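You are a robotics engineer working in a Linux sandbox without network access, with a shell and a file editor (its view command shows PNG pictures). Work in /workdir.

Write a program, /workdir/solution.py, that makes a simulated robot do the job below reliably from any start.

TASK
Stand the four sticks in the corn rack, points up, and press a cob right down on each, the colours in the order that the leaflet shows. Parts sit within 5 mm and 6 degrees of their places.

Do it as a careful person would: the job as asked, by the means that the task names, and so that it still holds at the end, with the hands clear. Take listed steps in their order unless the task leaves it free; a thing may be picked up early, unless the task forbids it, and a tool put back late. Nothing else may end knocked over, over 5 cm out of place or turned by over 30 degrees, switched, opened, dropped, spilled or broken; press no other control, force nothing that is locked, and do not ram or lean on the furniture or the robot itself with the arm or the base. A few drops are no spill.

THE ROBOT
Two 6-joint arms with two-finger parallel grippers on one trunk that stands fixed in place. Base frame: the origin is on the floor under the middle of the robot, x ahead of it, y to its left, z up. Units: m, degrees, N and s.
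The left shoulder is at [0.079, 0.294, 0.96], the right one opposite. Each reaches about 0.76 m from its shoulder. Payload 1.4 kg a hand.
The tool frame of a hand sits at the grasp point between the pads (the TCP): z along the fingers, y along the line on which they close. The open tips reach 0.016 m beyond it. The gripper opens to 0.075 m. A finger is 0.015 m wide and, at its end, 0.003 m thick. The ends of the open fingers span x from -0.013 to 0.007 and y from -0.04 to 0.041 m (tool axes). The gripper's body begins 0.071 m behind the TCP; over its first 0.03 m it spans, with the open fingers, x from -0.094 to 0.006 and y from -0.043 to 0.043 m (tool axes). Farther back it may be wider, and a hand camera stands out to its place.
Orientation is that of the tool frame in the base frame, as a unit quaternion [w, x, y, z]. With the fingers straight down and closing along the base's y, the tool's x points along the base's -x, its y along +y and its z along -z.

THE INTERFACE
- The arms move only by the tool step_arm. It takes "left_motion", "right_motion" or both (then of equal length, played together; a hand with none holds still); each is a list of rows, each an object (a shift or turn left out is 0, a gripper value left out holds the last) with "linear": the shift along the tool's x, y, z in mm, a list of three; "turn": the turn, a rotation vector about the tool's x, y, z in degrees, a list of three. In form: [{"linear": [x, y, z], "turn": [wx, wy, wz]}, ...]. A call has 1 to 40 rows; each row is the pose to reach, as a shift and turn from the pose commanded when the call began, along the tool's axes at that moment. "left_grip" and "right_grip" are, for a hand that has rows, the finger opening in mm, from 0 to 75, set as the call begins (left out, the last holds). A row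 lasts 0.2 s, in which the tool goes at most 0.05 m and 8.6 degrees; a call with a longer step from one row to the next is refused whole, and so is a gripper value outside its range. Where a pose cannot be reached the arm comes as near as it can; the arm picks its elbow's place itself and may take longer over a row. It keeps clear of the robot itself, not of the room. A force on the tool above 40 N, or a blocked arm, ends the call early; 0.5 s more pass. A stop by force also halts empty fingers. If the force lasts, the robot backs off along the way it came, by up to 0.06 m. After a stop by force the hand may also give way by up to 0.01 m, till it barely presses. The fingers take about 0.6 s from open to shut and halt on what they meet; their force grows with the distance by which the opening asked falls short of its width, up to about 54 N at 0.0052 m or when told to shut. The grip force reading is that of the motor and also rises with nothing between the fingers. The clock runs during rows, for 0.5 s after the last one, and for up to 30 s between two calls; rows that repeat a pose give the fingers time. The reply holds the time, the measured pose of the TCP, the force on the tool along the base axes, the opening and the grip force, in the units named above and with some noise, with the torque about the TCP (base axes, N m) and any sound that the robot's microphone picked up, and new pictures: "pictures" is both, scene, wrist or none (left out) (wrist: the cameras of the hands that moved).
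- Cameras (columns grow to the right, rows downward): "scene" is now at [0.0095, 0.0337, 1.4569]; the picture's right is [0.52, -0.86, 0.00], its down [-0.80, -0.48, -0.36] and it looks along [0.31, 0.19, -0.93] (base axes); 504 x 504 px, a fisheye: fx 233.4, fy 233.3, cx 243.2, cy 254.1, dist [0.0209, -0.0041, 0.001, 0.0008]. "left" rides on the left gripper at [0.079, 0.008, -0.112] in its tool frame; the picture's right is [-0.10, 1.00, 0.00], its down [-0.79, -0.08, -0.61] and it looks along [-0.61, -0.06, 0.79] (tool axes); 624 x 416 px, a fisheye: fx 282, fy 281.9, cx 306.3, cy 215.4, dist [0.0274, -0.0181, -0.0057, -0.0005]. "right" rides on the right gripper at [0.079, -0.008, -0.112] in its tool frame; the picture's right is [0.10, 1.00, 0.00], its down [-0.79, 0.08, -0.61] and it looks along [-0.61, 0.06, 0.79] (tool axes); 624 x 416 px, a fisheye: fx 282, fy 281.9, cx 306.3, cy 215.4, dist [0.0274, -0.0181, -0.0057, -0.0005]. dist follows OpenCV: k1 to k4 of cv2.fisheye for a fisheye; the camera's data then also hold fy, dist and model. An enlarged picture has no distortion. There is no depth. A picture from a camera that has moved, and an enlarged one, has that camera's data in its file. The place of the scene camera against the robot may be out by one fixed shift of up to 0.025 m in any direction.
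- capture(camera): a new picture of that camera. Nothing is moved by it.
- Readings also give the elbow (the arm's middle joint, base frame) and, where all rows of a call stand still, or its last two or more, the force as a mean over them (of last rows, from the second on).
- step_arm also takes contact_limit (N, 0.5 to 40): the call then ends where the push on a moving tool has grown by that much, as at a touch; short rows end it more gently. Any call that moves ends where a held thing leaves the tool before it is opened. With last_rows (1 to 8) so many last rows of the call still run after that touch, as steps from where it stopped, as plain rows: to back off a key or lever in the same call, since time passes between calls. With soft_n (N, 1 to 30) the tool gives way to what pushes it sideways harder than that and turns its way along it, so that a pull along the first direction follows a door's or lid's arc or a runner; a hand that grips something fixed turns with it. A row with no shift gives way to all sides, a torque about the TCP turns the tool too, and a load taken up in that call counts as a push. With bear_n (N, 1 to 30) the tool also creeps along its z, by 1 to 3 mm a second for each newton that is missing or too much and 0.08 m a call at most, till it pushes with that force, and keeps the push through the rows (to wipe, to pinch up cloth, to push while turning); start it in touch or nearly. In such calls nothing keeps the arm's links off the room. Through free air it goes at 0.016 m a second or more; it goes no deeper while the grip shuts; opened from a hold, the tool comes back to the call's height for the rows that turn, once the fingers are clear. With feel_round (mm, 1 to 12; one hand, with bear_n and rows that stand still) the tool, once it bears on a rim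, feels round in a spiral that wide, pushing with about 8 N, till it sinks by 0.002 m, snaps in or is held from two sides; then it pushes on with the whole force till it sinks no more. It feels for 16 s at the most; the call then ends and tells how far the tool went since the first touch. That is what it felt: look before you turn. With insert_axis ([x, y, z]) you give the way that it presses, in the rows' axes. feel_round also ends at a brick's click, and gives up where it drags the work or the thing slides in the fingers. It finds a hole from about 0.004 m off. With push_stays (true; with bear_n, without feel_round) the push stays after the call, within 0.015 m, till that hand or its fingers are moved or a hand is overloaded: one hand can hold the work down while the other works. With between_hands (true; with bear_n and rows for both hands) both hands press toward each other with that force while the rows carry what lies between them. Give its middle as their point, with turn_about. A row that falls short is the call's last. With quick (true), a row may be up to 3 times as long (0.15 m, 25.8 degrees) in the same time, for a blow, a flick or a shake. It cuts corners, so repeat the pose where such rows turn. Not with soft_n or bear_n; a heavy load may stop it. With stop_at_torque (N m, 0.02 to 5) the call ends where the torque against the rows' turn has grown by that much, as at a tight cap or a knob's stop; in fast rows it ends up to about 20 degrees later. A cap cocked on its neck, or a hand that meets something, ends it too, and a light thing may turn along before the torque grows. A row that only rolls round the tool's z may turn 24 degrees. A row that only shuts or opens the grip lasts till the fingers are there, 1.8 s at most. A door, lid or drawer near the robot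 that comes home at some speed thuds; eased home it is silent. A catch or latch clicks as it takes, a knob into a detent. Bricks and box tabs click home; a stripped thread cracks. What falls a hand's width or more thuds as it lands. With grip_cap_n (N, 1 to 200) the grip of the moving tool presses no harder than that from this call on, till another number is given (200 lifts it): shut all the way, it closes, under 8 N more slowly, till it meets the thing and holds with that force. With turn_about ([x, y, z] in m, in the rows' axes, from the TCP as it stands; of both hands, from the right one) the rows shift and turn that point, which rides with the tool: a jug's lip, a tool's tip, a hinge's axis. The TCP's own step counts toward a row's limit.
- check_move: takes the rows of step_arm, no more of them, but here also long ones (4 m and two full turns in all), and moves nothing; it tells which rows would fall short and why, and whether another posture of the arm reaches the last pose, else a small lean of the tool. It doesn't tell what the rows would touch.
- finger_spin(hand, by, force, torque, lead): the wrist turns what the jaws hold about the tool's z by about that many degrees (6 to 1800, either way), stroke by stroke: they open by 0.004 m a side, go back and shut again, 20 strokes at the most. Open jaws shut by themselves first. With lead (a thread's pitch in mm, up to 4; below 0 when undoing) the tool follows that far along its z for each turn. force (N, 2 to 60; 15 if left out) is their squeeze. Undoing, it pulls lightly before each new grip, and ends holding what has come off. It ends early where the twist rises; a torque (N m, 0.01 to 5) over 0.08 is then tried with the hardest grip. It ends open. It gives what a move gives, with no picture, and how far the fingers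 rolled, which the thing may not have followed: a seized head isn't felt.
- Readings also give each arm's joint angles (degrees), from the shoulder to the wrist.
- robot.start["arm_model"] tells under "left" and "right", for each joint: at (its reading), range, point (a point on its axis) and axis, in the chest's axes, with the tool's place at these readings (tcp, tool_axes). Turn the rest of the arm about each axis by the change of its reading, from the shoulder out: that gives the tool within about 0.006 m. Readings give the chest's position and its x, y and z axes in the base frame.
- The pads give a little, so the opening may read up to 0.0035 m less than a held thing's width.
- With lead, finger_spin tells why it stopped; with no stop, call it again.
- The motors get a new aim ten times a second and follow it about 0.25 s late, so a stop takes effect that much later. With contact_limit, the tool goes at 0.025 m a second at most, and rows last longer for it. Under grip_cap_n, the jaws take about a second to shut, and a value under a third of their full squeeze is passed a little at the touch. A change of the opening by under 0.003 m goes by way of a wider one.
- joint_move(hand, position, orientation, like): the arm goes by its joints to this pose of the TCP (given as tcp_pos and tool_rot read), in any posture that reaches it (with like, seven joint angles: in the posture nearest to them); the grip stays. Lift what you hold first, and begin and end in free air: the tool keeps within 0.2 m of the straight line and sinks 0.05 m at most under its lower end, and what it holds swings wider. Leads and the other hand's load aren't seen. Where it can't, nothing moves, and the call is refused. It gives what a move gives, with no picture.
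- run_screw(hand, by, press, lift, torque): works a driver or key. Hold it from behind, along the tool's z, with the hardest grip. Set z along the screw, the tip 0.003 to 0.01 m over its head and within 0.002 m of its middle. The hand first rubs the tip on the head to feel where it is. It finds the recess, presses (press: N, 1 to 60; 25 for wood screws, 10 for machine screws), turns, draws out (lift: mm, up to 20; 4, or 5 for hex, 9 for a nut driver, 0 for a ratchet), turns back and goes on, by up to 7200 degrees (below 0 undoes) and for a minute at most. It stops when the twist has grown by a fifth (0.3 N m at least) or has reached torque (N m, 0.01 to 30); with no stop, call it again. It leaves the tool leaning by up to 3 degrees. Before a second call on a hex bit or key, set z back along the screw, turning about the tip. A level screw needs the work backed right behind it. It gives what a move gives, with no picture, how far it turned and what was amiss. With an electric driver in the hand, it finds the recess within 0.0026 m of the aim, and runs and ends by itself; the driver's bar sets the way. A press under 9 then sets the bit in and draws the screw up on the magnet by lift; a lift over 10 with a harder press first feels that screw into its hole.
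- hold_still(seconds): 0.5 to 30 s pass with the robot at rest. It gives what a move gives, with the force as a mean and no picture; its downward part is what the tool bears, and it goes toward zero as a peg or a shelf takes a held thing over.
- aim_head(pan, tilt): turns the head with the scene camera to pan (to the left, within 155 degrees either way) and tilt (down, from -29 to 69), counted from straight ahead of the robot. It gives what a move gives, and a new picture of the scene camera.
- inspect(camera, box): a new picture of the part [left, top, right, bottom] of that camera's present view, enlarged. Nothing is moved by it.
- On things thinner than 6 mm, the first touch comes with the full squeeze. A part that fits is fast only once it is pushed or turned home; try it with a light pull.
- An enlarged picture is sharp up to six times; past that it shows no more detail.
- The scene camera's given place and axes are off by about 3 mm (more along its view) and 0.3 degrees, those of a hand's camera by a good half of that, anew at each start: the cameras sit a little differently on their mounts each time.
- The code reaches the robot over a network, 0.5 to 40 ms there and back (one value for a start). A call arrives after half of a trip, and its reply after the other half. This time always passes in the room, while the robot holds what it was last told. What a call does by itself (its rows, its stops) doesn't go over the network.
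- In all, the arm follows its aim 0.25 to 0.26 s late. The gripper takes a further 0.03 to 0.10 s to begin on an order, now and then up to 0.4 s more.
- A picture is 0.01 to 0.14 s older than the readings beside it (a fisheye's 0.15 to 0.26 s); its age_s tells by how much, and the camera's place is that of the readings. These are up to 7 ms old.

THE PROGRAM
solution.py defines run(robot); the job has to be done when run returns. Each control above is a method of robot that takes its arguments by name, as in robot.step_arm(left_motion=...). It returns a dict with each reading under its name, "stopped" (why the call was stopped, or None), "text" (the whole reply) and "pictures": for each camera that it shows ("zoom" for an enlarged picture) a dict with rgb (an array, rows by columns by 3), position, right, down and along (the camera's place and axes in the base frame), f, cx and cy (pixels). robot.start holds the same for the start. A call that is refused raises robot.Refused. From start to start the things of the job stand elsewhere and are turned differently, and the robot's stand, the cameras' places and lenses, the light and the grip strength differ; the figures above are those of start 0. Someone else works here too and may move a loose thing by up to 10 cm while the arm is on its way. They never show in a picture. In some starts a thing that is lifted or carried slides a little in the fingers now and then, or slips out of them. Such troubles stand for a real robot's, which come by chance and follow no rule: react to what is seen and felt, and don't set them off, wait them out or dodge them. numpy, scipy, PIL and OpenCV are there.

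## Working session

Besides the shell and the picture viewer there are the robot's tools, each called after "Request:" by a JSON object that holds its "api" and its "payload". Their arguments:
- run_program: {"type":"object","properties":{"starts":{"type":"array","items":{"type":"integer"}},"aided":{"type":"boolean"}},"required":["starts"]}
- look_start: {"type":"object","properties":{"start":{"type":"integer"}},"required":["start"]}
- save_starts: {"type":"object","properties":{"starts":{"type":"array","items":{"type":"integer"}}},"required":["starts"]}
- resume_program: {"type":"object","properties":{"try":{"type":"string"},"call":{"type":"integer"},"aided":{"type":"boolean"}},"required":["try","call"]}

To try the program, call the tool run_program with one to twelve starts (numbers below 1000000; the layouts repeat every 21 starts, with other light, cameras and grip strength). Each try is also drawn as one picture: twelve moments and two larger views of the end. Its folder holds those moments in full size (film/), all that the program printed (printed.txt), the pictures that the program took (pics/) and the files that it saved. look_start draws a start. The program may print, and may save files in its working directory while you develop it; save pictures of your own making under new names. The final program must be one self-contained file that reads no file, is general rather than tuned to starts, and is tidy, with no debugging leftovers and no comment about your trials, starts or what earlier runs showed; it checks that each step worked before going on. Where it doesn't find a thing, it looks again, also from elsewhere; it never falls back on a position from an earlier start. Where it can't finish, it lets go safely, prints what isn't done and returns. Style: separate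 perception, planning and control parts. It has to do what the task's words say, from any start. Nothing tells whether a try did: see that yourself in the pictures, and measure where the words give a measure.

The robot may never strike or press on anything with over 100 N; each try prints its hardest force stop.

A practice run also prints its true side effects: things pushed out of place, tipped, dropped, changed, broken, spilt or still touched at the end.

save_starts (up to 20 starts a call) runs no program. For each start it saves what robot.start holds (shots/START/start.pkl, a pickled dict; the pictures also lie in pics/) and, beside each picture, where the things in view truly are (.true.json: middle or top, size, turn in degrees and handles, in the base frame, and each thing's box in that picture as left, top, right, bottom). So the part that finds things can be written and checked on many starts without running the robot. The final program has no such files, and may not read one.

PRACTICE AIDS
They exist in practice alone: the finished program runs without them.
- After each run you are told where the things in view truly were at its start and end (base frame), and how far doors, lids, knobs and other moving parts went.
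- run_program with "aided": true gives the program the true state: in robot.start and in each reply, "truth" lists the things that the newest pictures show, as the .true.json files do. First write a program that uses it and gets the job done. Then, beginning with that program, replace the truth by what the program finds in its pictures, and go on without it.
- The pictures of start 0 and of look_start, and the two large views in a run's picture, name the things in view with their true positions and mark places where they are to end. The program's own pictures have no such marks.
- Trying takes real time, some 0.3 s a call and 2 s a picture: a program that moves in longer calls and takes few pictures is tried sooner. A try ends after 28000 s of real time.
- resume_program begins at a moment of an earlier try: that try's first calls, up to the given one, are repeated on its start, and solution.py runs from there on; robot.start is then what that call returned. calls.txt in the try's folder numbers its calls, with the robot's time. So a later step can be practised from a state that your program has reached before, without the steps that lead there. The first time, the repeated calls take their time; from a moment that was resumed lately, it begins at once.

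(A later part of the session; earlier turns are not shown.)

```bash
cd /workdir/dev; cat parts/60_body.py; cat parts/20_things.py
```

```text
# ======================================================================================
# Control: the arms and cameras
# ======================================================================================

FRICTION_LAG = np.array([0.25, 0.95, 0.4, 0.45, 0.35, 0.33]) * DEG     # by which a joint trails its aim
STIFFNESS = np.array([80, 80, 80, 10, 10, 10])      # of the joints, in N m for a radian
RUN_UP = (0, 0.3, 0.55, 0.7, 0.8, 0.87, 0.92, 0.96, 0.99, 1)      # slowing down, row by row
LONGEST_LEAD = 0.04         # of the pose commanded over the tool
MOST_ROWS = 40              # in one call
SHOULDER_JERK = 0.003       # by so much the shoulder's stick and slip scatters the place where the tool stops

# Covariance of a camera's pose, beyond what the calibration knows of.
HAND_VIEW_DOUBT = np.diag(np.repeat([0.003, 0.3 * DEG], 3) ** 2)
SCENE_VIEW_DOUBT = np.diag(np.repeat([0.0015, 0.05 * DEG], 3) ** 2)


def straining(hand, q, force, point):
    """By how much the joints' aims must lead them for the arm to push with a point of the tool's frame."""
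    return force @ slopes(lambda q: apply(forward(hand, q), point), q) / STIFFNESS


def shoulder_swing(hand, pose, point):
    """How a point of the tool's frame moves, for each radian, when only the shoulder lowers the arm."""
    shoulder = link_frames(hand, solve_joints(hand, pose))[0]
    return np.cross(shoulder[:3, 1], apply(pose, point) - shoulder[:3, 3])


def joint_path(hand, start, waypoints):
    """Joint angles, a row's step apart, on the way through these waypoints."""
    path = [start]
    for q in waypoints:
        probe = forward(hand, np.linspace(path[-1], q, 9))
        steps = 8 * difference(probe[:-1], probe[1:])
        count = max(np.linalg.norm(steps[:, :3], axis=1).max() / 0.035,
                    np.linalg.norm(steps[:, 3:], axis=1).max() / (7 * DEG), np.abs(q - path[-1]).max() / (6 * DEG))
        path += list(np.linspace(path[-1], q, int(count) + 2)[1:])
    return path[1:]


class Body:
    """The robot, spoken to in true poses and joint angles."""

    def __init__(self, robot):
        self.robot, self.reply = robot, robot.start
        self.calibration = Calibration()
        self.aim = {hand: forward(hand, self.read_joints(hand)) for hand in HANDS}     # the poses commanded
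        self.way = {hand: np.zeros(6) for hand in HANDS}        # in which each joint went last
        self.load = dict.fromkeys(HANDS)
        self.snaps = 0          # how many have been heard
        self.lenses = dict(robot.start["pictures"])
        self.gains = {}         # that undo each camera's colour cast
        self.mounts = {hand: inverse(self.read_pose(hand)) @ camera_pose(self.lenses[hand]) for hand in HANDS}

    def call(self, control, **arguments):
        try:
            reply = getattr(self.robot, control)(**arguments)
        except self.robot.Refused as refusal:
            raise Trouble(f"{control} was refused: {refusal}") from None
        self.snaps += any(line.startswith("heard") and "snap" in line for line in reply["text"].splitlines())
        return reply

    def read_pose(self, hand):
        w, x, y, z = self.reply[f"{hand}_tool_rot"]
        return pose_of(self.reply[f"{hand}_tcp_pos"], Rotation.from_quat([x, y, z, w]).as_matrix())

    def read_joints(self, hand):
        """The joint readings, sharpened by the tool's position, which is read more finely."""
        q = joints_from_reading(hand, self.reply[f"{hand}_joint angles"])
        moves = slopes(lambda q: forward(hand, q)[:3, 3], q)
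        miss = self.reply[f"{hand}_tcp_pos"] - forward(hand, q)[:3, 3]
        return q + moves.T @ np.linalg.solve(moves @ moves.T + 0.06 ** 2 * np.eye(3), miss)

    def joints(self, hand):
        q = self.read_joints(hand)
        return q + self.calibration.joint_errors(hand, q)

    def pose(self, hand):
        return forward(hand, self.joints(hand))

    def opening(self, hand):
        return self.reply[f"{hand}_gripper_width"]

    def balls(self, hand):
        return arm_balls(hand, self.joints(hand), self.opening(hand), self.load[hand])

    def holds(self, hand):
        load = self.load[hand]
        return load is not None and self.opening(hand) > load.part.shape.radius

    def held(self, hand):
        """The part in a hand, with its pose brought up to date."""
        load = self.load[hand]
        load.part.pose = self.pose(hand) @ load.seat
        return load.part

    def carrying(self, hand, q):
        """The lead of the aims that bears a hand's load."""
        load = self.load[hand]
        if load is None:
            return np.zeros(6)
        return straining(hand, q, load.part.shape.weight * Z, apply(load.seat, 0.45 * load.part.shape.length * Z))

    def as_read(self, hand, q):
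        return q - self.calibration.joint_errors(hand, q - self.calibration.joint_errors(hand, q))

    def motion(self, hand, aims):
        steps = difference(self.aim[hand], np.array(aims))
        for last, step in zip(steps, steps[1:]):
            if np.linalg.norm(step[3:] - last[3:]) > np.pi:     # the turn goes on past half a circle
                step[3:] -= 2 * np.pi * unit(step[3:])
        return {f"{hand}_motion": [{"linear": (step[:3] * 1000).tolist(), "turn": (step[3:] / DEG).tolist()}
                                   for step in steps]}

    def rehearse(self, hand, aims):
        """How many of these aims the robot would reach, and why it would go no farther."""
        verdict = self.call("check_move", **self.motion(hand, aims))["text"]
        short = re.search(r"fall short.*?\(row (\d+): ([^;)]*)", verdict)
        return (int(short[1]) - 1, short[2]) if short else (len(aims), None)

    def resync(self, hand):
        self.aim[hand], self.way[hand] = forward(hand, self.read_joints(hand)), np.zeros(6)

    def play(self, hand, aims):
        """Send the tool through these poses; returns why it stopped early, if it did.

        A row that falls short would end its call unannounced, so such rows are left out.
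        """
        poses = [self.aim[hand]]
        for aim in aims:
            poses += list(spaced(poses[-1], aim, 0.045, 8 * DEG))
        for first in range(1, len(poses), MOST_ROWS):
            count, hindrance = self.rehearse(hand, poses[first:first + MOST_ROWS])
            if count:
                self.reply = self.call("step_arm", **self.motion(hand, poses[first:first + count]))
                self.aim[hand] = poses[first + count - 1]
                if self.reply["stopped"]:
                    self.resync(hand)
                    return self.reply["stopped"]
            if hindrance:
                return hindrance
        return None

    def lead(self, hand, q):
        """By how much the joints' aims lead them, for their friction and for the load."""
        return self.way[hand] * FRICTION_LAG + self.carrying(hand, q)

    def leading(self, hand, path):
        """Aims that make the joints pass these true angles."""
        aims, last = [], self.read_joints(hand)
        for q in self.as_read(hand, np.array(path)):
            self.way[hand] = np.where(np.abs(q - last) > 0.02 * DEG, np.sign(q - last), self.way[hand])
            aims.append(forward(hand, q + self.lead(hand, q)))
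            last = q
        return aims

    def can_follow(self, hand, waypoints):
        """Whether the robot's own care for its limits and its other arm lets it follow these waypoints."""
        path = np.array(joint_path(hand, self.joints(hand), waypoints))
        sample = path[::-(len(path) // MOST_ROWS + 1)][::-1]
        return self.rehearse(hand, forward(hand, self.as_read(hand, sample)))[1] is None

    def follow(self, hand, waypoints):
        """Move the joints evenly from one waypoint to the next."""
        leg = np.abs(waypoints[-1] - ([self.joints(hand)] + waypoints)[-2])
        stopped = self.play(hand, self.leading(hand, joint_path(hand, self.joints(hand), waypoints) + waypoints[-1:]))
        if stopped:
            return stopped
        if apart(self.read_pose(hand), self.aim[hand]) > LONGEST_LEAD:
            self.resync(hand)
            return "it fell short"
        if leg[:3].min() > 3 * DEG:
            # The pose commanded is never told, but after a long move it shows in the readings.
            q = self.read_joints(hand)
            self.aim[hand] = between(self.aim[hand], forward(hand, q + self.lead(hand, q)), [0.4])[0]
        return None

    def glide(self, hand, pose, stride=0.02):
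        """Move the tool along a straight line."""
        return self.play(hand, self.leading(hand, solve_joints(hand, spaced(self.pose(hand), pose, stride, 5 * DEG))))

    def approach(self, hand, pose, direction, tolerance, point=np.zeros(3), rounds=3):
        """Bring a point of the tool's frame exactly to where it is at a pose, ready to go on in a direction.

        Each round backs the joints off and brings them in from the same side, so their friction stays the same.
        """
        q = self.as_read(hand, solve_joints(hand, pose))
        onward = solve_joints(hand, shifted(pose, 0.01 * direction)) - solve_joints(hand, pose)
        way = np.where(onward + 0.1 * DEG * self.way[hand] < 0, -1.0, 1.0)
        run_up = inverse(forward(hand, q)) @ forward(hand, q - way * (2 * FRICTION_LAG + 0.2 * DEG))
        centre, swung = pose_of(point), unit(shoulder_swing(hand, pose, point)) @ pose[:3, :3]
        for done in range(rounds):
            miss, twist = np.split(difference(self.pose(hand) @ centre, pose @ centre), 2)
            sag = swung * (swung @ miss)
            excess = np.linalg.norm([miss - sag, sag, twist], axis=1) / [tolerance, SHOULDER_JERK, 0.8 * DEG]
            if not np.array_equal(way, self.way[hand]) or np.linalg.norm(miss) > 0.02:
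                self.way[hand] = way
                aim = forward(hand, q + self.lead(hand, q))
            elif excess.max() > 1:
                gains = np.linalg.norm([miss - sag, sag, twist], axis=1) / [0.0012, 0.005, DEG]
                gains = np.clip(gains, 0.5, 1.0 if done < 2 else 0.65)
                step = np.r_[gains[0] * (miss - sag) + gains[1] * sag, gains[2] * twist]
                aim = self.aim[hand] @ centre @ nudge(step) @ inverse(centre)
            else:
                break
            if apart(forward(hand, q), aim) > LONGEST_LEAD:
                break
            start = shifted(aim @ run_up, -0.004 * direction)
            if self.play(hand, [*spaced(self.aim[hand], start, 0.02, 5 * DEG), *between(start, aim, RUN_UP)]):
                break

    def feed(self, hand, shift, stride=0.004):
        """Shift the aim, keeping its lead."""
        aims = list(spaced(self.aim[hand], shifted(self.aim[hand], shift), stride, DEG))
        self.play(hand, aims + aims[-1:])

    def dip(self, hand, point, depth):
        """Lower a point of the tool's frame by the shoulder alone, so that no other joint can take it off its way."""
        shoulder = link_frames(hand, self.read_joints(hand))[0]
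        angle = -depth / shoulder_swing(hand, self.pose(hand), point)[2]
        swings = pose_of(np.zeros(3), turn(1, np.linspace(0, angle, int(depth / 0.0015) + 2)[1:]))
        self.play(hand, shoulder @ swings @ inverse(shoulder) @ self.aim[hand])

    def lean(self, hand, lead):
        """The aim that leads the joints, as they stand, by these angles."""
        q = self.read_joints(hand)
        return forward(hand, q + lead)

    def push(self, hand, force, point):
        """Push with a point of the tool's frame for a moment, and ease off again."""
        aim = self.lean(hand, straining(hand, self.read_joints(hand), force, point))
        self.play(hand, list(spaced(self.aim[hand], aim, 0.01, 3 * DEG)) + [aim] * 2)
        self.relax(hand)

    def relax(self, hand):
        self.play(hand, spaced(self.aim[hand], self.lean(hand, 0.0), 0.02, 5 * DEG))
        self.way[hand] = np.zeros(6)

    def set_load(self, hand, load):
        """Note what a hand holds now, and let its aim make up for the change of weight."""
        q = self.read_joints(hand)
        before = self.carrying(hand, q)
        self.load[hand] = load
        change = self.carrying(hand, q) - before
        if change.any():
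            self.play(hand, [self.aim[hand] @ inverse(forward(hand, q)) @ forward(hand, q + change)])

    def grip(self, hand, opening):
        if abs(self.opening(hand) - opening) > 0.002:
            order = {f"{hand}_grip": 1000 * opening, **self.motion(hand, [self.aim[hand]])}
            self.reply = self.call("step_arm", **order)
            if self.reply["stopped"]:
                self.resync(hand)

    def turn_head(self, pan, tilt):
        self.reply = self.call("aim_head", pan=pan / DEG, tilt=tilt / DEG)
        self.lenses["scene"] = self.reply["pictures"]["scene"]

    def place(self, view):
        view.pose = self.calibration.camera(view)
        view.doubt = self.calibration.doubt_against_rack(view)
        view.doubt += SCENE_VIEW_DOUBT if view.camera == "scene" else HAND_VIEW_DOUBT
        return view

    def look(self, camera, points, margin=0.2):
        """An enlarged view that shows these points with some margin, as far as the camera sees them."""
        lens = self.lenses[camera]
        if camera == "scene":
            joints, read = None, camera_pose(lens)
        else:
            self.reply = self.call("hold_still", seconds=0.5)
            joints, read = self.read_joints(camera), self.read_pose(camera) @ self.mounts[camera]
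        pixels = fisheye_pixels(lens, apply(inverse(self.calibration.camera(Eye(camera, joints, read))), points))
        size = np.array(lens["rgb"].shape[1::-1])
        half = np.clip(np.ptp(pixels, axis=0).max() * (0.5 + margin), size[0] / 12, size[1] / 2 - 1)
        middle = np.clip((pixels.min(0) + pixels.max(0)) / 2, half, size - half - 1)
        box = [int(v) for v in np.r_[middle - half, middle + half]]
        picture = self.call("inspect", camera=camera, box=box)["pictures"]["zoom"]
        if camera not in self.gains:
            self.gains[camera] = colour_gains(View(camera, picture, joints))
        return self.place(View(camera, picture, joints, self.gains[camera]))


# ======================================================================================
# The things of the job
# ======================================================================================

TABLE_HEIGHT_GUESS = 0.74
CLUTTER_HEIGHT = 0.017      # the tray's rim and the stick rest stay below this

# The rack's frame lies on the table under its middle; x runs along the holes, from left
# to right for someone who faces the label.
RACK_HALF = np.array([0.145, 0.055])
RACK_HEIGHT = 0.045
RACK_CORNERS = np.array([[sx * RACK_HALF[0], sy * RACK_HALF[1], z] for z in (RACK_HEIGHT, 0.0)
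                         for sx, sy in ((-1, -1), (1, -1), (1, 1), (-1, 1))])
HOLE_RADIUS = 0.004
RACK_HOLES = np.array([[x, 0.0, RACK_HEIGHT] for x in (-0.105, -0.035, 0.035, 0.105)])
HOLE_NUMBERS = range(len(RACK_HOLES))

# The leaflet's frame lies in the middle of its lower edge; x runs to the right and y up the sheet.
LEAFLET_SIZE = np.array([0.424, 0.3])
LEAFLET_SLOPE = 60 * DEG
LEAFLET_CORNERS = np.array([[-0.5, 0, 0], [0.5, 0, 0], [0.5, 1, 0], [-0.5, 1, 0]]) * np.r_[LEAFLET_SIZE, 0]


@dataclass(frozen=True)
class Shape:
    """A body of revolution: its radius at some distances from its foot."""
    name: str
    heights: tuple
    radii: tuple
    roughness: float        # how far its outline strays from that
    weight: float           # in N
    seat: float             # height of its foot over the rack's top when it is right down

    @property
    def length(self):
        return self.heights[-1]

    @property
    def radius(self):
        return max(self.radii)

    def radius_at(self, heights):
        return np.interp(heights, self.heights, self.radii)


STICK = Shape("stick", (0, 0.001, 0.118, 0.13), (0.0025, 0.0035, 0.0035, 0.0007), 0.0002, 0.0, -0.038)
COB = Shape("cob", (0, 0.006, 0.1, 0.13, 0.15), (0.017, 0.0215, 0.021, 0.016, 0.006), 0.001, 2.1, 0.052)

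# Tints (log of red over green, and of blue over green), and how much they vary.
TINTS = {"wood": (0.26, -0.42, 0.1, 0.12), "white": (0.15, -0.3, 0.08, 0.09), "yellow": (0.35, -1.1, 0.13, 0.3),
         "red": (0.9, -0.35, 0.25, 0.18), "purple": (0.28, 0.2, 0.14, 0.13),
         "paper": (0.15, -0.2, 0.1, 0.1), "table": (0.4, -0.37, 0.08, 0.09)}
TABLE_RGB = np.array([88.0, 56.0, 35.5])        # as a camera with no colour cast shows it
COB_COLOURS = ("white", "yellow", "red", "purple")


@dataclass(eq=False)
class Part:
    """A stick or a cob. Its frame lies in the middle of its foot, with z toward its point."""
    shape: Shape
    pose: np.ndarray
    colour: str = "wood"
    merit: float = 1.0      # how clearly it was seen

    def at(self, height):
        return self.pose[:3, 3] + np.multiply.outer(height, self.axis)

    @property
    def axis(self):
        return self.pose[:3, 2]

    @property
    def middle(self):
        return self.at(self.shape.length / 2)

    @property
    def lies(self):
        return abs(self.axis[2]) < 0.9

    @property
    def ends(self):
        return self.at(np.array([0, self.shape.length]))

    def __str__(self):
        return name_of(self.colour)


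def name_of(colour):
    return "stick" if colour == "wood" else f"{colour} cob"


def shape_of(colour):
    return STICK if colour == "wood" else COB


def part_pose(foot, axis):
    """A part's frame; its x points down if the part lies, and ahead if it stands."""
    axis = unit(np.asarray(axis, float))
    across = unit(np.cross(axis, X if abs(axis[2]) > 0.9 else -Z))
    return pose_of(foot, np.stack([np.cross(across, axis), across, axis], -1))
```

```bash
cd /workdir/dev; cat parts/55_grips.py; cat layouts.py | head -30; cat feas.py | head -40
```

```text
# ======================================================================================
# Planning: grips and hand-overs
# ======================================================================================

@dataclass(frozen=True)
class Handling:
    """How a kind of part is taken and set in."""
    opening: float          # of the fingers, before they take it...
    narrow_opening: float   # ... where another part lies close by...
    least_opening: float    # ... and once they have landed on something
    pick_depth: float       # how far the tool point goes past the axis of a lying part
    pick_heights: tuple     # distances from the foot at which it may be picked up...
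    hold_heights: tuple     # ... or taken in the air
    passing_cost: float     # how much better a hold must be to be worth a hand-over


HANDLING = {
    STICK: Handling(0.026, 0.017, 0.013, -0.007, (0.047, 0.056, 0.065, 0.074, 0.081),
                    (0.018, 0.033, 0.048, 0.063, 0.078, 0.088, 0.098, 0.108), 0.5),
    COB: Handling(0.064, 0.052, 0.05, 0.0, (0.045, 0.06, 0.075, 0.09), (0.03, 0.045, 0.06, 0.075, 0.09, 0.102), 0.9)}
STAND_OFF = 0.06            # a hand comes to a part in a straight line from this far
LONGEST_NUDGE = 0.03        # of a loose part that lies in the fingers' way
HOVER = 0.06                # a part is first brought this high over its place


def grip_pose(height, lean, spin=0.0, depth=0.0, flip=0.0):
    """Tool pose in a part's frame; with a positive lean the fingers point toward the foot."""
    height, lean, spin, flip = np.broadcast_arrays(height, lean, spin, flip)
    rot = tool_axes(spin, lean, flip)
    return pose_of(np.multiply.outer(height, Z) + depth * rot[..., 2], rot)


def spun(angle):
    return pose_of(np.zeros(3), turn(2, angle))


def backed(pose, distance):
    return pose @ pose_of(-distance * Z)


def comfort(room, hand, poses, opening):
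    """How well an arm takes these poses: 1 with room to spare, below 0 if it cannot."""
    q = solve_joints(hand, poses)
    score = np.minimum(np.minimum(joint_room(q) / (10 * DEG), (q[..., 2] - ELBOW_STRAIGHT) / (40 * DEG)), 1)
    reached = score > 0
    if reached.any():
        gaps = room.gaps(hand, q[reached], opening, reaching=True)
        score[reached] = np.min([score[reached], (gaps[:, :FINGERS_START].min(-1) - 0.004) / 0.016,
                                 gaps[:, FINGERS_START:].min(-1) / 0.008], 0)
    return score


def best_placing(room, hand, grips, shape, goal):
    """For each grip on a part, the best tool pose to bring the part to its goal, with a score."""
    poses = goal @ spun(np.arange(0, 360, 6) * DEG) @ grips[:, None]
    opening = HANDLING[shape].opening
    score = np.minimum(comfort(room, hand, poses, opening), comfort(room, hand, shifted(poses, HOVER * Z), opening))
    ranking = score - 0.3 * np.abs(solve_joints(hand, poses)[..., 4])
    best = np.arange(len(grips)), ranking.argmax(1)
    return poses[best], score[best]


def standard_grips(shape):
    """The grips with which a part is taken in the air or where it stands."""
    heights, leans = combinations(HANDLING[shape].hold_heights, np.array([-32, -16, 0, 8, 16, 22, 28, 36]) * DEG)
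    grips = grip_pose(heights, leans)
    palm = carried(grips, PALM_BALLS)
    return grips[(distance_to_part(palm[0], Part(shape, np.eye(4))) - palm[1]).min(1) > 0.004]


def plan_hold(room, part):
    """The hand and the tool pose that best hold a part where it stands, with a score."""
    grips, options = standard_grips(part.shape), []
    for hand in HANDS:
        tools, scores = best_placing(room, hand, grips, part.shape, part.pose)
        best = np.argmax(scores - 2 * np.abs(grips[:, 2, 3] - 0.07))
        options.append((hand, tools[best], scores[best]))
    return max(options, key=lambda option: option[2])


def hand_gaps(shape, giving, taking):
    """Least gap between two hands at these poses while one of them lets go and the other takes hold."""
    shut, opened = hand_balls(2 * shape.radius), hand_balls(HANDLING[shape].opening)
    return np.minimum(gaps_between(carried(giving, shut), carried(taking, opened)).min(-1),
                      gaps_between(carried(giving, opened), carried(taking, shut)).min(-1))


class Route:
    """Rates the ways from a grip on a part to its goal: directly, or by one or two hand-overs."""

    def __init__(self, room, shape, goal, setbacks):
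        self.room, self.shape, self.goal = room, shape, goal
        self.setbacks = setbacks        # how often each hand has failed at this goal
        self.grips = standard_grips(shape)
        self.merits = {hand: self.direct(hand, self.grips) for hand in HANDS}
        passing = self.passing(self.grips)
        self.merits = {hand: np.maximum(self.merits[hand], (passing + self.merits[OTHER[hand]]).max(1))
                       for hand in HANDS}

    def direct(self, hand, grips):
        """Merit of setting the part in with each of these grips; the hand's camera had better see below its foot."""
        _, score = best_placing(self.room, hand, grips, self.shape, self.goal)
        below = apply(inverse(grips), -0.016 * Z) - CAMERA_SEAT[hand]
        blind = np.clip(np.arctan2(below[:, 0], below[:, 2]) / (4 * DEG) - 0.6, 0, 1)
        merit = score - 0.06 / np.maximum(score, 0.05) - 6 * np.abs(grips[:, 2, 3] - 0.08) - 0.25 * blind
        return np.where(score > 0, merit - 0.4 * self.setbacks[hand], -np.inf)

    def passing(self, grips):
        """Merit, below 0, of passing the part from each of these grips to each of the standard ones."""
        facing = spun(110 * DEG - np.arctan2(grips[:, 1, 2], grips[:, 0, 2])) @ grips
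        gaps = np.array([hand_gaps(self.shape, grip, self.grips) for grip in facing])
        off_middle = np.abs(self.grips[:, 2, 3] - self.shape.length / 2)
        merit = 25 * np.minimum(gaps - 0.016, 0) - 2 * off_middle - HANDLING[self.shape].passing_cost
        return np.where(gaps > 0.007, merit, -np.inf)

    def onward(self, hand, grips):
        """Merit of each standard grip of the other hand as the next one after each of these."""
        return self.passing(grips) + self.merits[OTHER[hand]]

    def prospect(self, hand, grips):
        """Merit of each of these grips, allowing for its coming out a little otherwise than planned."""
        merits = []
        for error in (0, -1, 1):
            taken = shifted(grips, 0.005 * error * Z) @ pose_of(np.zeros(3), turn(1, 5 * DEG * error))
            merits.append(np.maximum(self.direct(hand, taken), self.onward(hand, taken).max(1)))
        return np.mean(np.maximum(merits, merits[0] - 3), 0)


@dataclass
class Pick:
    """How to pick a part up."""
    hand: str
    grip: np.ndarray        # the tool's pose in the part's frame
    opening: float


def plan_pick(room, part, route, whim):
    """The pick that serves best for a lying part, or None; a whim varies the choice."""
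    random = np.random.default_rng(int(100 * whim))
    handling = HANDLING[part.shape]
    heights, leans, flips = combinations(handling.pick_heights, np.arange(-48, 37, 6) * DEG, (0, np.pi))
    spins = np.array([0, -10, 10, -20, 20]) * DEG
    grips = grip_pose(heights[:, None], leans[:, None], spins, handling.pick_depth, flips[:, None])
    tools, best = part.pose @ grips, (-np.inf, None)
    for hand in HANDS:
        q = solve_joints(hand, tools)
        score = np.minimum(comfort(replace(room, give=LONGEST_NUDGE), hand, tools, handling.opening),
                           comfort(room, hand, backed(tools, STAND_OFF), handling.opening))
        gaps = np.minimum(room.gaps(hand, q, handling.opening, reaching=True)[..., FINGERS_START:].min(-1), 0.004)
        strain = 0.5 * np.abs(leans[:, None]) + 2 * np.abs(spins) + 0.2 * np.abs(q[..., 5]) - 60 * gaps
        score = np.where(score > 0, score - strain, -np.inf)
        usable = np.flatnonzero(score.max(1) > -np.inf)
        if not len(usable):
            continue
        options = usable, score[usable].argmax(1)
        merit = score[options] + route.prospect(hand, grips[options])
        merit += whim * (random.random(len(merit)) + random.random())
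        if merit.max() > best[0]:
            opening = np.clip(handling.opening + 2 * gaps[options], handling.narrow_opening, handling.opening)
            best = (merit.max(), Pick(hand, grips[options][merit.argmax()], opening[merit.argmax()]))
    return best[1]


def above_table(tool, opening, table):
    """The tool pose, drawn back so far that the fingers no more than touch the table."""
    middles, radii = carried(tool, hand_balls(opening))
    return backed(tool, max(table - 0.003 - (middles[:, 2] - radii).min(), 0) / -tool[2, 2])


def plan_lay_down(room, hand, load, origin):
    """Tool pose that holds a part lying low over a free spot, best of all over the one it came from."""
    shape = load.part.shape
    x, y, yaw = combinations(np.arange(0.4, 0.61, 0.05), np.arange(-0.3, 0.31, 0.05), np.arange(0, 360, 30) * DEG)
    middles = np.r_[[origin.middle] * 2, np.c_[x, y, x]]
    middles[:, 2] = room.table + max(shape.radius + 0.008, 0.028)
    axes = np.r_[[origin.axis, -origin.axis], heading(yaw)] * [1, 1, 0]
    parts = np.array([part_pose(middle - shape.length / 2 * axis, axis) for middle, axis in zip(middles, axes)])
    tools = parts[:, None] @ spun(np.arange(0, 360, 15) * DEG) @ inverse(load.seat)
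    tools = tools[range(len(tools)), tools[..., 2, 2].argmin(1)]
    opening = HANDLING[shape].opening
    merit = np.min([comfort(room, hand, tools, opening), comfort(room, hand, shifted(tools, HOVER * Z), opening),
                    room.gaps(hand, solve_joints(hand, tools), opening, load, True)[:, LOAD_START:].min(1) / 0.01], 0)
    if merit.max() <= 0:
        raise Trouble(f"there is no place to lay the {load.part} down")
    distance = np.linalg.norm(middles - origin.middle, axis=1)
    return tools[np.where(merit > 0, merit + (np.arange(len(merit)) < 2) - distance, -np.inf).argmax()]


def meetings(room, giver, load, grip, place):
    """Joints of the giver, and the taker's grip spun to suit, for hand-overs near a place; the best first."""
    taker, shape = OTHER[giver], load.part.shape
    opening = HANDLING[shape].opening
    grips = spun(np.arange(0, 360, 5) * DEG) @ grip
    gaps = hand_gaps(shape, inverse(load.seat), grips)
    waiting = gaps_between(carried(backed(grips, STAND_OFF), hand_balls(WIDE_OPEN)),
                           carried(inverse(load.seat), hand_balls(2 * shape.radius))).min(-1)
    usable = np.flatnonzero((gaps > 0.006) & (waiting > 0.012))
    if not len(usable):
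        return
    random = np.random.default_rng(2)
    n = 20000
    which = random.choice(usable, n)
    rot = tool_axes(-SIGN[giver] * random.uniform(-10, 100, n) * DEG, random.uniform(-20, 90, n) * DEG,
                    random.uniform(-100, 100, n) * DEG)
    give = pose_of(place + random.normal(0, [0.04, 0.04, 0.03], (n, 3)), rot)
    take = give @ load.seat @ grips[which]
    q_give, q_take = solve_joints(giver, give), solve_joints(taker, take)
    q_wait = solve_joints(taker, backed(take, STAND_OFF))
    spare = np.min([joint_room(q) for q in (q_give, q_take, q_wait, solve_joints(giver, backed(give, STAND_OFF)))], 0)
    merit = (np.minimum(gaps[which], 0.018) / 0.018 + 10 * np.minimum(waiting[which], 0.04)
             + np.minimum(spare, 25 * DEG) - 3 * np.linalg.norm(give[:, :3, 3] - place, axis=1) - 3 * give[:, 2, 3]
             - 0.15 * (np.abs(q_give[:, 4:]).sum(1) + np.abs(q_take[:, 4:]).sum(1))
             - 0.3 * np.abs(np.sum(give[:, :3, 1] * take[:, :3, 1], 1)))
    chosen = np.flatnonzero(spare > 10 * DEG)
    chosen = chosen[np.argsort(-merit[chosen])][:600]
    links = arm_balls(giver, q_give[chosen], opening)[0][:, :HAND_START]
    clear = [room.clearance(giver, q_give[chosen], opening, load), room.clearance(taker, q_take[chosen], opening)]
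    clear += [gaps_between((links, 0.05), arm_balls(taker, q[chosen], opening)).min(-1) for q in (q_take, q_wait)]
    for k in chosen[np.min(clear, 0) > 0.025][:3]:
        yield q_give[k], grips[which[k]]


def plan_hand_over(room, giver, load, route, place):
    """Joints of the giver and the grip for the taker, which can get there from where it is parked."""
    taker = OTHER[giver]
    merits = route.onward(giver, inverse(load.seat)[None])[0]
    for k in np.argsort(-merits)[:min(8, np.isfinite(merits).sum())]:
        for q, grip in meetings(room, giver, load, route.grips[k], place):
            waiting = solve_joints(taker, backed(forward(giver, q) @ load.seat @ grip, STAND_OFF))
            shared = replace(room, other_arm=arm_balls(giver, q, 2 * load.part.shape.radius, load))
            if plan_path(shared, taker, PARK[taker], waiting, WIDE_OPEN):
                return q, grip
    raise Trouble(f"no way to pass the {load.part} to the {taker} hand")


# ======================================================================================
# Planning: drawing the rack nearer
# ======================================================================================

EASY_REACH = 0.715          # a hole that is no farther from an arm's root is always within its reach
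RACK_LEEWAY = (0.085, 24 * DEG)     # how far the rack may be shifted and turned from where it stood
RACK_GYRATION = 0.125       # mean distance from the rack's middle at which the table's friction acts


def stretches(rack):
    """How far each hole is from the nearer arm."""
    holes = apply(rack, RACK_HOLES)
    return np.min([np.linalg.norm((holes - ARM_ROOT[hand])[..., :2], axis=-1) for hand in HANDS], 0)


def towed(rack, number, shifts, steps=10):
    """Where the rack slides to when a stick in one of its holes is moved by each of these shifts."""
    lever = RACK_HOLES[number][0]
    for _ in range(steps):
        step = (shifts[:, None] @ rack[..., :3, :3])[:, 0] / steps
        spin = lever * step[:, 1] / (RACK_GYRATION ** 2 + lever ** 2)
        rack = rack @ pose_of(step - np.outer(spin * lever, Y), turn(2, spin))
    return rack


def plan_tow(room, rack, home, handles, needed):
    """One of the handle holes, and the shift of a stick in it, that puts the rack in a better place; or None.

    The best place is the one nearest to its home at which the needed holes are within easy reach.
    """
    x, y = combinations(*[np.arange(-0.12, 0.121, 0.005)] * 2)
    shifts = np.c_[x, y, np.zeros_like(x)]
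    rim = np.linspace(RACK_CORNERS[4:], np.roll(RACK_CORNERS[4:], 1, 0), 12).reshape(-1, 3) + 0.02 * Z

    def gaps(racks):
        points = apply(racks, rim)
        distances = [distance_to_part(points, part) for part in room.parts if part.lies]
        return np.min(distances + [distance_to_box(points, *box) for box in room.boxes[1:]], 0).min(-1)

    def drawback(racks):
        return np.maximum(stretches(racks)[..., needed].max(-1), EASY_REACH) + 0.1 * apart(home, racks)

    best = (drawback(rack) - 0.002, None)
    for number in handles:
        racks = towed(rack, number, shifts)
        turned = np.abs(difference(home, racks)[:, 5])
        allowed = ((apart(home, racks) < RACK_LEEWAY[0]) & (turned < RACK_LEEWAY[1])
                   & (gaps(racks) >= min(gaps(rack), 0.02)))
        cost = np.where(allowed, drawback(racks), np.inf) + 0.01 * np.linalg.norm(shifts, axis=1)
        cost += 0.02 * (stretches(rack)[number] - stretches(rack).min()) + 0.003 * turned
        if cost.min() < best[0]:
            best = (cost.min(), (number, shifts[cost.argmin()]))
    return best[1]


import json,numpy as np
def layout(s):
    T={}
    for k in (s,s+21,s+42):
        for c in ['scene','left','right']:
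            try: L=json.load(open(f'/workdir/shots/{k}/pics/000_{c}.true.json'))['things']
            except: continue
            for t in L: T[(t['name'],tuple(t['centre']))]=t
    o={'sticks':[],'cobs':{}}
    for t in T.values():
        y=np.radians(t['yaw']); c=np.array(t['centre'])
        if t['name']=='corn rack': o['rack']=(c,y); o['holes']=[np.array([c[0]+k*np.cos(y),c[1]+k*np.sin(y),0.785]) for k in (-.105,-.035,.035,.105)]
        elif t['name']=='corn stick': o['sticks'].append((c,y+np.pi/2))
        elif 'corn cob' in t['name']: o['cobs'][t['name'].split()[0]]=(c,y+np.pi/2)
    o['sticks'].sort(key=lambda a:-a[0][1])
    return o
from base import *
from layouts import layout
def ok(h,p,R,m=0.008):
    q,r,l=ik(h,p,R); return r>m and l>4
def minb(h,c,az,off,side=(0,)):
    p=c+off*np.array([np.cos(az),np.sin(az),0])
    for b in range(-35,61,1):
        for sd in side:
            if ok(h,p,rz(az)@rx(D(sd))@tool(0,90-b)): return b
    return 99
def maxa(h,p):
    az=np.degrees(np.arctan2(p[1]-0.3*SIDE[h],p[0]-0.06))
    for a in range(50,-21,-1):
        if ok(h,p,tool(az,a)): return a
    return -99
for s in range(21):
    L=layout(s)
    print(f'{s:2d} holeL',[maxa('left',p+[0,0,0.09]) for p in L['holes']],'holeR',[maxa('right',p+[0,0,0.09]) for p in L['holes']],
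     'stR pt',[minb('right',c,a,0.03) for c,a in L['sticks']],'butt',[minb('right',c,a,-0.04) for c,a in L['sticks']],
     'cobL',[minb('left',*L['cobs'][k],0,(-10,0,10)) for k in ('purple','red','yellow','white')],'cobR',[minb('right',*L['cobs'][k],0,(-10,0,10)) for k in ('purple','red','yellow','white')])
```

```bash
cd /workdir/dev; cat parts/50_room.py; cat t_tow.py | head -40
```

```text
# ======================================================================================
# Planning: free space and paths
# ======================================================================================

WIDE_OPEN = 0.075
PAD_MIDDLE, PAD_RADIUS = np.array([-0.005, 0.0, -0.003]), 0.018

# Balls (x, y, z, radius) that cover the links, each in its own frame.
LINK_BALLS = [np.array(balls) for balls in (
    [[0, 0, 0.11, 0.045], [0, 0, 0.19, 0.045], [0, 0, 0.264, 0.052]],
    [[x, 0, 0.06, 0.04] for x in (0.06, 0.12, 0.18, 0.245)],
    [[0.037, 0, 0, 0.04], [0.074, 0, 0, 0.042]])]
PALM_BALLS = np.array([[x, y, -0.093, 0.03] for x in (-0.068, -0.02) for y in (-0.022, 0.022)]
                      + [[-0.044, 0, -0.13, 0.04], [0.015, 0, -0.125, 0.022], [0.05, 0, -0.125, 0.02],
                         [0.088, 0, -0.122, 0.022]])
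FINGER_BALLS = np.array([[x, y, z, radius] for xs, y, z, radius in (
    ((-0.01, -0.04, -0.068), 0.014, -0.06, 0.017), ((-0.008, -0.03, -0.052), 0.012, -0.042, 0.015),
    ((-0.005, -0.031), 0.007, -0.023, 0.012), ((-0.002, -0.02), 0.003, -0.006, 0.009),
    ((-0.004,), 0.001, 0.008, 0.009)) for x in xs])
HAND_START = sum(len(balls) for balls in LINK_BALLS)
FINGERS_START = HAND_START + len(PALM_BALLS)
LOAD_START = FINGERS_START + 2 * len(FINGER_BALLS)
TRUNK = ((pose_of([-0.05, 0, 0.45]), np.array([0.17, 0.36, 0.48])),
         (pose_of([-0.03, 0, 1.2]), np.array([0.11, 0.09, 0.35])))


@dataclass
class Load:
    """A part in a hand, with its pose in the tool's frame."""
    part: Part
    seat: np.ndarray

    def touches_pads(self):
        return distance_to_part(PAD_MIDDLE, replace(self.part, pose=self.seat)) < PAD_RADIUS


def hand_balls(opening):
    finger = FINGER_BALLS + [0, opening / 2, 0, 0]
    return np.concatenate([PALM_BALLS, finger, finger * [1, -1, 1, 1]])


def carried(pose, balls):
    return apply(pose, balls[:, :3]), balls[:, 3]


def arm_balls(hand, q, opening, load=None):
    """Middles and radii of the balls that cover an arm and what it holds."""
    frames = link_frames(hand, q)
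    tool = hand_balls(opening)
    if load:
        shape = load.part.shape
        heights = np.linspace(shape.radius, shape.length - shape.radius / 2, 7)
        tool = np.r_[tool, np.c_[apply(load.seat, np.outer(heights, Z)), shape.radius_at(heights) + 0.001]]
    middles, radii = zip(*map(carried, frames[:3] + frames[-1:], LINK_BALLS + [tool]))
    return np.concatenate(middles, -2), np.concatenate(radii)


def gaps_between(a, b):
    """Gap from each ball of one set to the nearest ball of another."""
    return (np.linalg.norm(a[0][..., :, None, :] - b[0][..., None, :, :], axis=-1) - b[1]).min(-1) - a[1]


def distance_to_box(points, pose, half):
    beyond = np.abs((points - pose[:3, 3]) @ pose[:3, :3]) - half
    return np.linalg.norm(np.maximum(beyond, 0), axis=-1) + np.minimum(beyond.max(-1), 0)


def distance_to_part(points, part):
    shape = part.shape
    height = np.clip((points - part.pose[:3, 3]) @ part.axis, shape.radius / 2, shape.length - shape.radius / 2)
    return np.linalg.norm(points - part.at(height), axis=-1) - shape.radius_at(height)


def hidden_by_balls(eye, points, middles, radii):
    """Which points have one of the balls between them and the eye."""
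    away = np.linalg.norm(middles - eye, axis=1) > radii + 0.025
    rays, offsets = points - eye, middles[away] - eye
    share = np.clip(offsets @ rays.T / np.sum(rays ** 2, 1), 0, 1)
    return (np.linalg.norm(share[..., None] * rays - offsets[:, None], axis=-1) < 0.9 * radii[away, None]).any(0)


@dataclass
class Room:
    """What an arm has to keep clear of."""
    table: float = TABLE_HEIGHT_GUESS
    sides: tuple = (-0.4, 0.5)      # the arms stay between these values of y
    boxes: tuple = ()
    parts: tuple = ()
    other_arm: tuple = None
    give: float = 0.0               # the fingers may nudge lying parts aside by so much

    def gaps(self, hand, q, opening, load=None, reaching=False):
        """Gap between each ball of the arm and the nearest obstacle; reaching fingers may touch the table."""
        middles, radii = arm_balls(hand, q, opening, load)
        distance = middles[..., 2] - self.table - CLUTTER_HEIGHT
        if reaching:
            distance[..., FINGERS_START:] += CLUTTER_HEIGHT + 0.012
        distance = np.minimum(distance, np.minimum(middles[..., 1] - self.sides[0], self.sides[1] - middles[..., 1]))
        for box in self.boxes:
            distance = np.minimum(distance, distance_to_box(middles, *box))
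        give = self.give * (np.arange(len(radii)) >= FINGERS_START)
        for part in self.parts:
            distance = np.minimum(distance, distance_to_part(middles, part) + give * part.lies)
        gaps = distance - radii
        gaps[..., :3] = np.maximum(gaps[..., :3], 0.03)     # the upper arm can hardly get out of the way
        if self.other_arm is not None:
            gaps = np.minimum(gaps, gaps_between((middles, radii), self.other_arm))
        far = (middles[..., HAND_START:, :], radii[HAND_START:])
        own = [distance_to_box(far[0], *box) - far[1] for box in TRUNK]
        own.append(gaps_between(far, (middles[..., :5, :], radii[:5])))
        gaps[..., HAND_START:] = np.minimum(gaps[..., HAND_START:], np.min(own, 0))
        return gaps

    def hides(self, eye, points):
        """Which points lie in or behind the rack or one of the room's cobs."""
        line = points[:, None] + np.linspace(0, 0.6, 16)[:, None] * (eye - points[:, None])
        depths = [distance_to_box(line, *box) for box in self.boxes[:1]]
        depths += [distance_to_part(line, part) for part in self.parts if part.shape is COB]
        return np.any([(depth < 0.001).any(1) for depth in depths] + [np.zeros(len(points), bool)], 0)

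    def clearance(self, hand, q, opening, load=None):
        return self.gaps(hand, q, opening, load).min(-1)


def plan_path(room, hand, start, goal, opening, load=None, margin=0.025):
    """Joint waypoints from start to goal that keep clear of the room, or None."""
    random = np.random.default_rng(0)

    def passable(ends, vias):
        """Whether the way from one end to each via is free; near the end it may be as tight as the end."""
        fractions = np.linspace(0, 1, 15)[:, None]
        q = ends + fractions * (vias[:, None] - ends)
        gaps = room.gaps(hand, q, opening, load)
        gone = np.linalg.norm(forward(hand, q)[..., :3, 3] - forward(hand, ends)[:3, 3], axis=-1)
        wanted = np.minimum(margin, room.gaps(hand, ends, opening, load) - 0.002 + 0.1 * gone[..., None])
        return (gaps >= wanted).all((1, 2))

    def cost(a, b):
        return np.linalg.norm((a - b) * [1, 1, 0.8, 0.5, 0.4, 0.3], axis=-1)

    middle = (start + goal) / 2
    if passable(start, middle[None])[0] and passable(goal, middle[None])[0]:
        return [goal]
    leaving, arriving = [], []
    ends = forward(hand, np.array([start, goal]))
    for spread in (0.15, 0.3, 0.5, 0.8):
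        vias = start + random.uniform(0, 1, (400, 1)) * (goal - start) + random.normal(0, spread, (400, 6))
        back, up = random.uniform(0, 0.3 * spread + 0.05, (2, 20, 1, 1))
        vias = np.r_[vias, solve_joints(hand, shifted(ends, up * Z - back * ends[:, :3, 2])).reshape(-1, 6)]
        vias = vias[joint_room(vias) > 3 * DEG]
        vias = vias[room.clearance(hand, vias, opening, load) > margin]
        if not len(vias):
            continue
        out, back = passable(start, vias), passable(goal, vias)
        if (out & back).any():
            vias = vias[out & back]
            return [vias[np.argmin(cost(start, vias) + cost(vias, goal))], goal]
        leaving += list(vias[out])
        arriving += list(vias[back])
    if arriving:
        arriving = np.array(arriving)
        for first in sorted(leaving, key=lambda q: cost(start, q))[:25]:
            seconds = arriving[passable(first, arriving)]
            if len(seconds):
                return [first, seconds[np.argmin(cost(first, seconds) + cost(seconds, goal))], goal]
    return None


CAMERA_SEAT = {hand: np.array([0.079, 0.008 * SIGN[hand], -0.112]) for hand in HANDS}
CAMERA_TILT = 37.7 * DEG        # between the tool's z and the hand camera's axis


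def viewpoint(hand, target, distance, azimuth, elevation, ahead=17 * DEG, roll=0.0):
    """Tool pose whose camera sees the target from there, by the given angle ahead of its axis."""
    sight = tool_axes(azimuth, elevation, roll)
    rot = sight @ turn(1, CAMERA_TILT - ahead)
    return pose_of(target - sight[..., 2] * np.asarray(distance)[..., None] - rot @ CAMERA_SEAT[hand], rot)


def unlike(postures, count=4):
    """The first few postures, leaving out those that are much like an earlier one."""
    kept = []
    for q in postures:
        if len(kept) < count and all(np.abs(q - other).max() > 15 * DEG for other in kept):
            kept.append(q)
    return kept


def survey_postures(room, hand, rack, count):
    """Postures, as unlike each other as can be, from which a hand's camera sees the whole rack."""
    random = np.random.default_rng(1)
    n = 3000
    target = apply(rack, RACK_HEIGHT * Z)
    ahead = target - ARM_ROOT[hand]
    distance = random.uniform(0.24, 0.5, n)
    poses = viewpoint(hand, target + random.normal(0, [0.04, 0.04, 0], (n, 3)), distance,
                      np.arctan2(ahead[1], ahead[0]) + random.uniform(-45, 45, n) * DEG,
                      random.uniform(28, 70, n) * DEG, roll=random.uniform(-50, 50, n) * DEG)
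    q = solve_joints(hand, poses)
    seen = apply(inverse(poses), apply(rack, RACK_CORNERS)) - CAMERA_SEAT[hand]
    rise = np.arctan2(seen[..., 0], seen[..., 2]) + CAMERA_TILT
    good = ((joint_room(q) > 6 * DEG) & (room.clearance(hand, q, WIDE_OPEN) > 0.05)
            & (rise.min(1) > -3 * DEG) & (rise.max(1) < 36 * DEG)
            & (angle_between(seen, turn(1, -CAMERA_TILT) @ Z).max(1) < 44 * DEG))
    if not good.any():
        return []
    q, distance, rise = q[good], distance[good], rise[good]
    chosen = [np.argmin(np.abs(rise - 18 * DEG).max(1) + np.abs(distance - 0.42) + 0.2 * np.abs(q[:, 4:]).sum(1))]
    while len(chosen) < min(count, len(q)):
        chosen.append(np.linalg.norm(q[:, None] - q[chosen], axis=-1).min(1).argmax())
    tour, left = [chosen[0]], chosen[1:]
    while left:
        tour.append(min(left, key=lambda k: np.abs(q[k] - q[tour[-1]]).max()))
        left.remove(tour[-1])
    return q[tour]


def overhead_postures(room, hand, spot):
    """Postures from which a hand's camera looks down on a spot of the table; the steepest first."""
    distance, elevation, aside = combinations((0.3, 0.36, 0.42), np.arange(80, 34, -5) * DEG, (0, -0.4, 0.4))
    azimuth = np.arctan2(*(spot - ARM_ROOT[hand])[1::-1]) + aside
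    q = solve_joints(hand, viewpoint(hand, spot, distance, azimuth, elevation))
    q = q[np.argsort(np.abs(aside) - elevation)]
    return unlike(q[(joint_room(q) > 5 * DEG) & (room.clearance(hand, q, WIDE_OPEN) > 0.04)])


def watch_postures(room, hand, vital, wanted, eyes):
    """Postures from which a hand's camera sees the vital points, and most of the wanted ones, from a new side."""
    random = np.random.default_rng(4)
    n = 6000
    target = vital.mean(0)
    azimuth, distance = random.uniform(-120, 120, n) * DEG, random.uniform(0.18, 0.55, n)
    elevation, roll = random.uniform(11, 45, n) * DEG, random.normal(0, 8, n) * DEG
    poses = viewpoint(hand, target, distance, azimuth, elevation, random.uniform(12, 26, n) * DEG, roll)
    q = solve_joints(hand, poses)
    novelty = np.min([np.abs(np.sin(azimuth - np.arctan2(*(target - eye)[1::-1]))) for eye in eyes], 0)
    merit = novelty - 1.2 * distance - 0.5 * elevation - 0.3 * np.abs(roll)
    chosen = np.flatnonzero(joint_room(q) > 5 * DEG)
    chosen = chosen[room.clearance(hand, q[chosen], WIDE_OPEN) > 0.035]
    points = np.r_[vital, wanted]
    ranking = {}
    for k in chosen[np.argsort(-merit[chosen])]:
        eye = apply(poses[k], CAMERA_SEAT[hand])
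        lines = eye + np.linspace(0, 1.4, 90)[:, None, None] * (vital - eye)
        if any((distance_to_part(lines if part.shape is STICK else lines[:64], part) < 0.01).any()
               for part in room.parts):
            continue
        hidden = (hidden_by_balls(eye, points, room.other_arm[0], room.other_arm[1] + 0.004)
                  | hidden_by_balls(eye, points, *carried(poses[k], hand_balls(WIDE_OPEN))) | room.hides(eye, points))
        if not hidden[:len(vital)].any():
            ranking[k] = merit[k] - 0.5 * hidden.mean()
        if len(ranking) >= 60:
            break
    return unlike(q[sorted(ranking, key=ranking.get, reverse=True)])


def plan_retreat(room, hand, pose, opening, load=None, distance=0.07):
    """Tool pose to draw back to in a straight line, with the fingers sliding along what lies between them."""
    ways = turn(1, np.arange(-90, 91, 10) * DEG) @ -Z @ pose[:3, :3].T
    ways = np.r_[ways, [Z]] if load else ways
    steps = np.linspace(0, distance, 8)[:, None, None] * ways
    q = solve_joints(hand, shifted(pose, steps))
    gaps = room.gaps(hand, q, opening, load)
    scraping = np.minimum(gaps - np.minimum(gaps[0], 0.015), 0).min((0, 2))
    merit = (np.minimum(gaps[-1].min(-1), 0.04) + 3 * scraping + 0.3 * np.minimum(joint_room(q[1:]).min(0), 3 * DEG)
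             + (0.03 if load else 0.005) * ways[:, 2])
    return shifted(pose, steps[-1, merit.argmax()])


PARK = {"left": solve_joints("left", pose_of([0.24, 0.42, 1.0], tool_axes(25 * DEG, 85 * DEG))),
        "right": solve_joints("right", pose_of([0.24, -0.3, 1.0], tool_axes(0.0, 85 * DEG)))}


exec(open('/workdir/dev/ld.py').read())
for run,st,dxs in (('032_start110','stick0_93',(0,0.011,0.02)),('032_start108','stick0_',(0,0.005,0.01,0.02)),('032_start114','stick0_',(0,0.015))):
    job=loadstate(run,st); site=job.site; R0=site.calibration.rack(); site.placed={}; job.pressed=set()
    for dx in dxs:
        Site.rack=shifted(R0,dx*X); job.rack_home=None; t=time.time(); tow=job.needed_tow(); room=site.room()
        def ease(): n=stretches(site.rack).argmax(); return '%.3f %.2f %.2f'%(stretches(site.rack).max(),*[plan_hold(site.room(without=site.lying),site.wanted(s,n))[2] for s in (STICK,COB)])
        print(run[-3:],site.rack[:2,3],ease(),tow and (tow[0],tow[1]*1000),'%.1fs'%(time.time()-t),end=' ')
        if tow: R=Site.rack; Site.rack=towed(R,tow[0],tow[1][None])[0]; print('->',ease(),difference(R,Site.rack)[[0,1,5]]*[1000,1000,57],end='')
        print()
```

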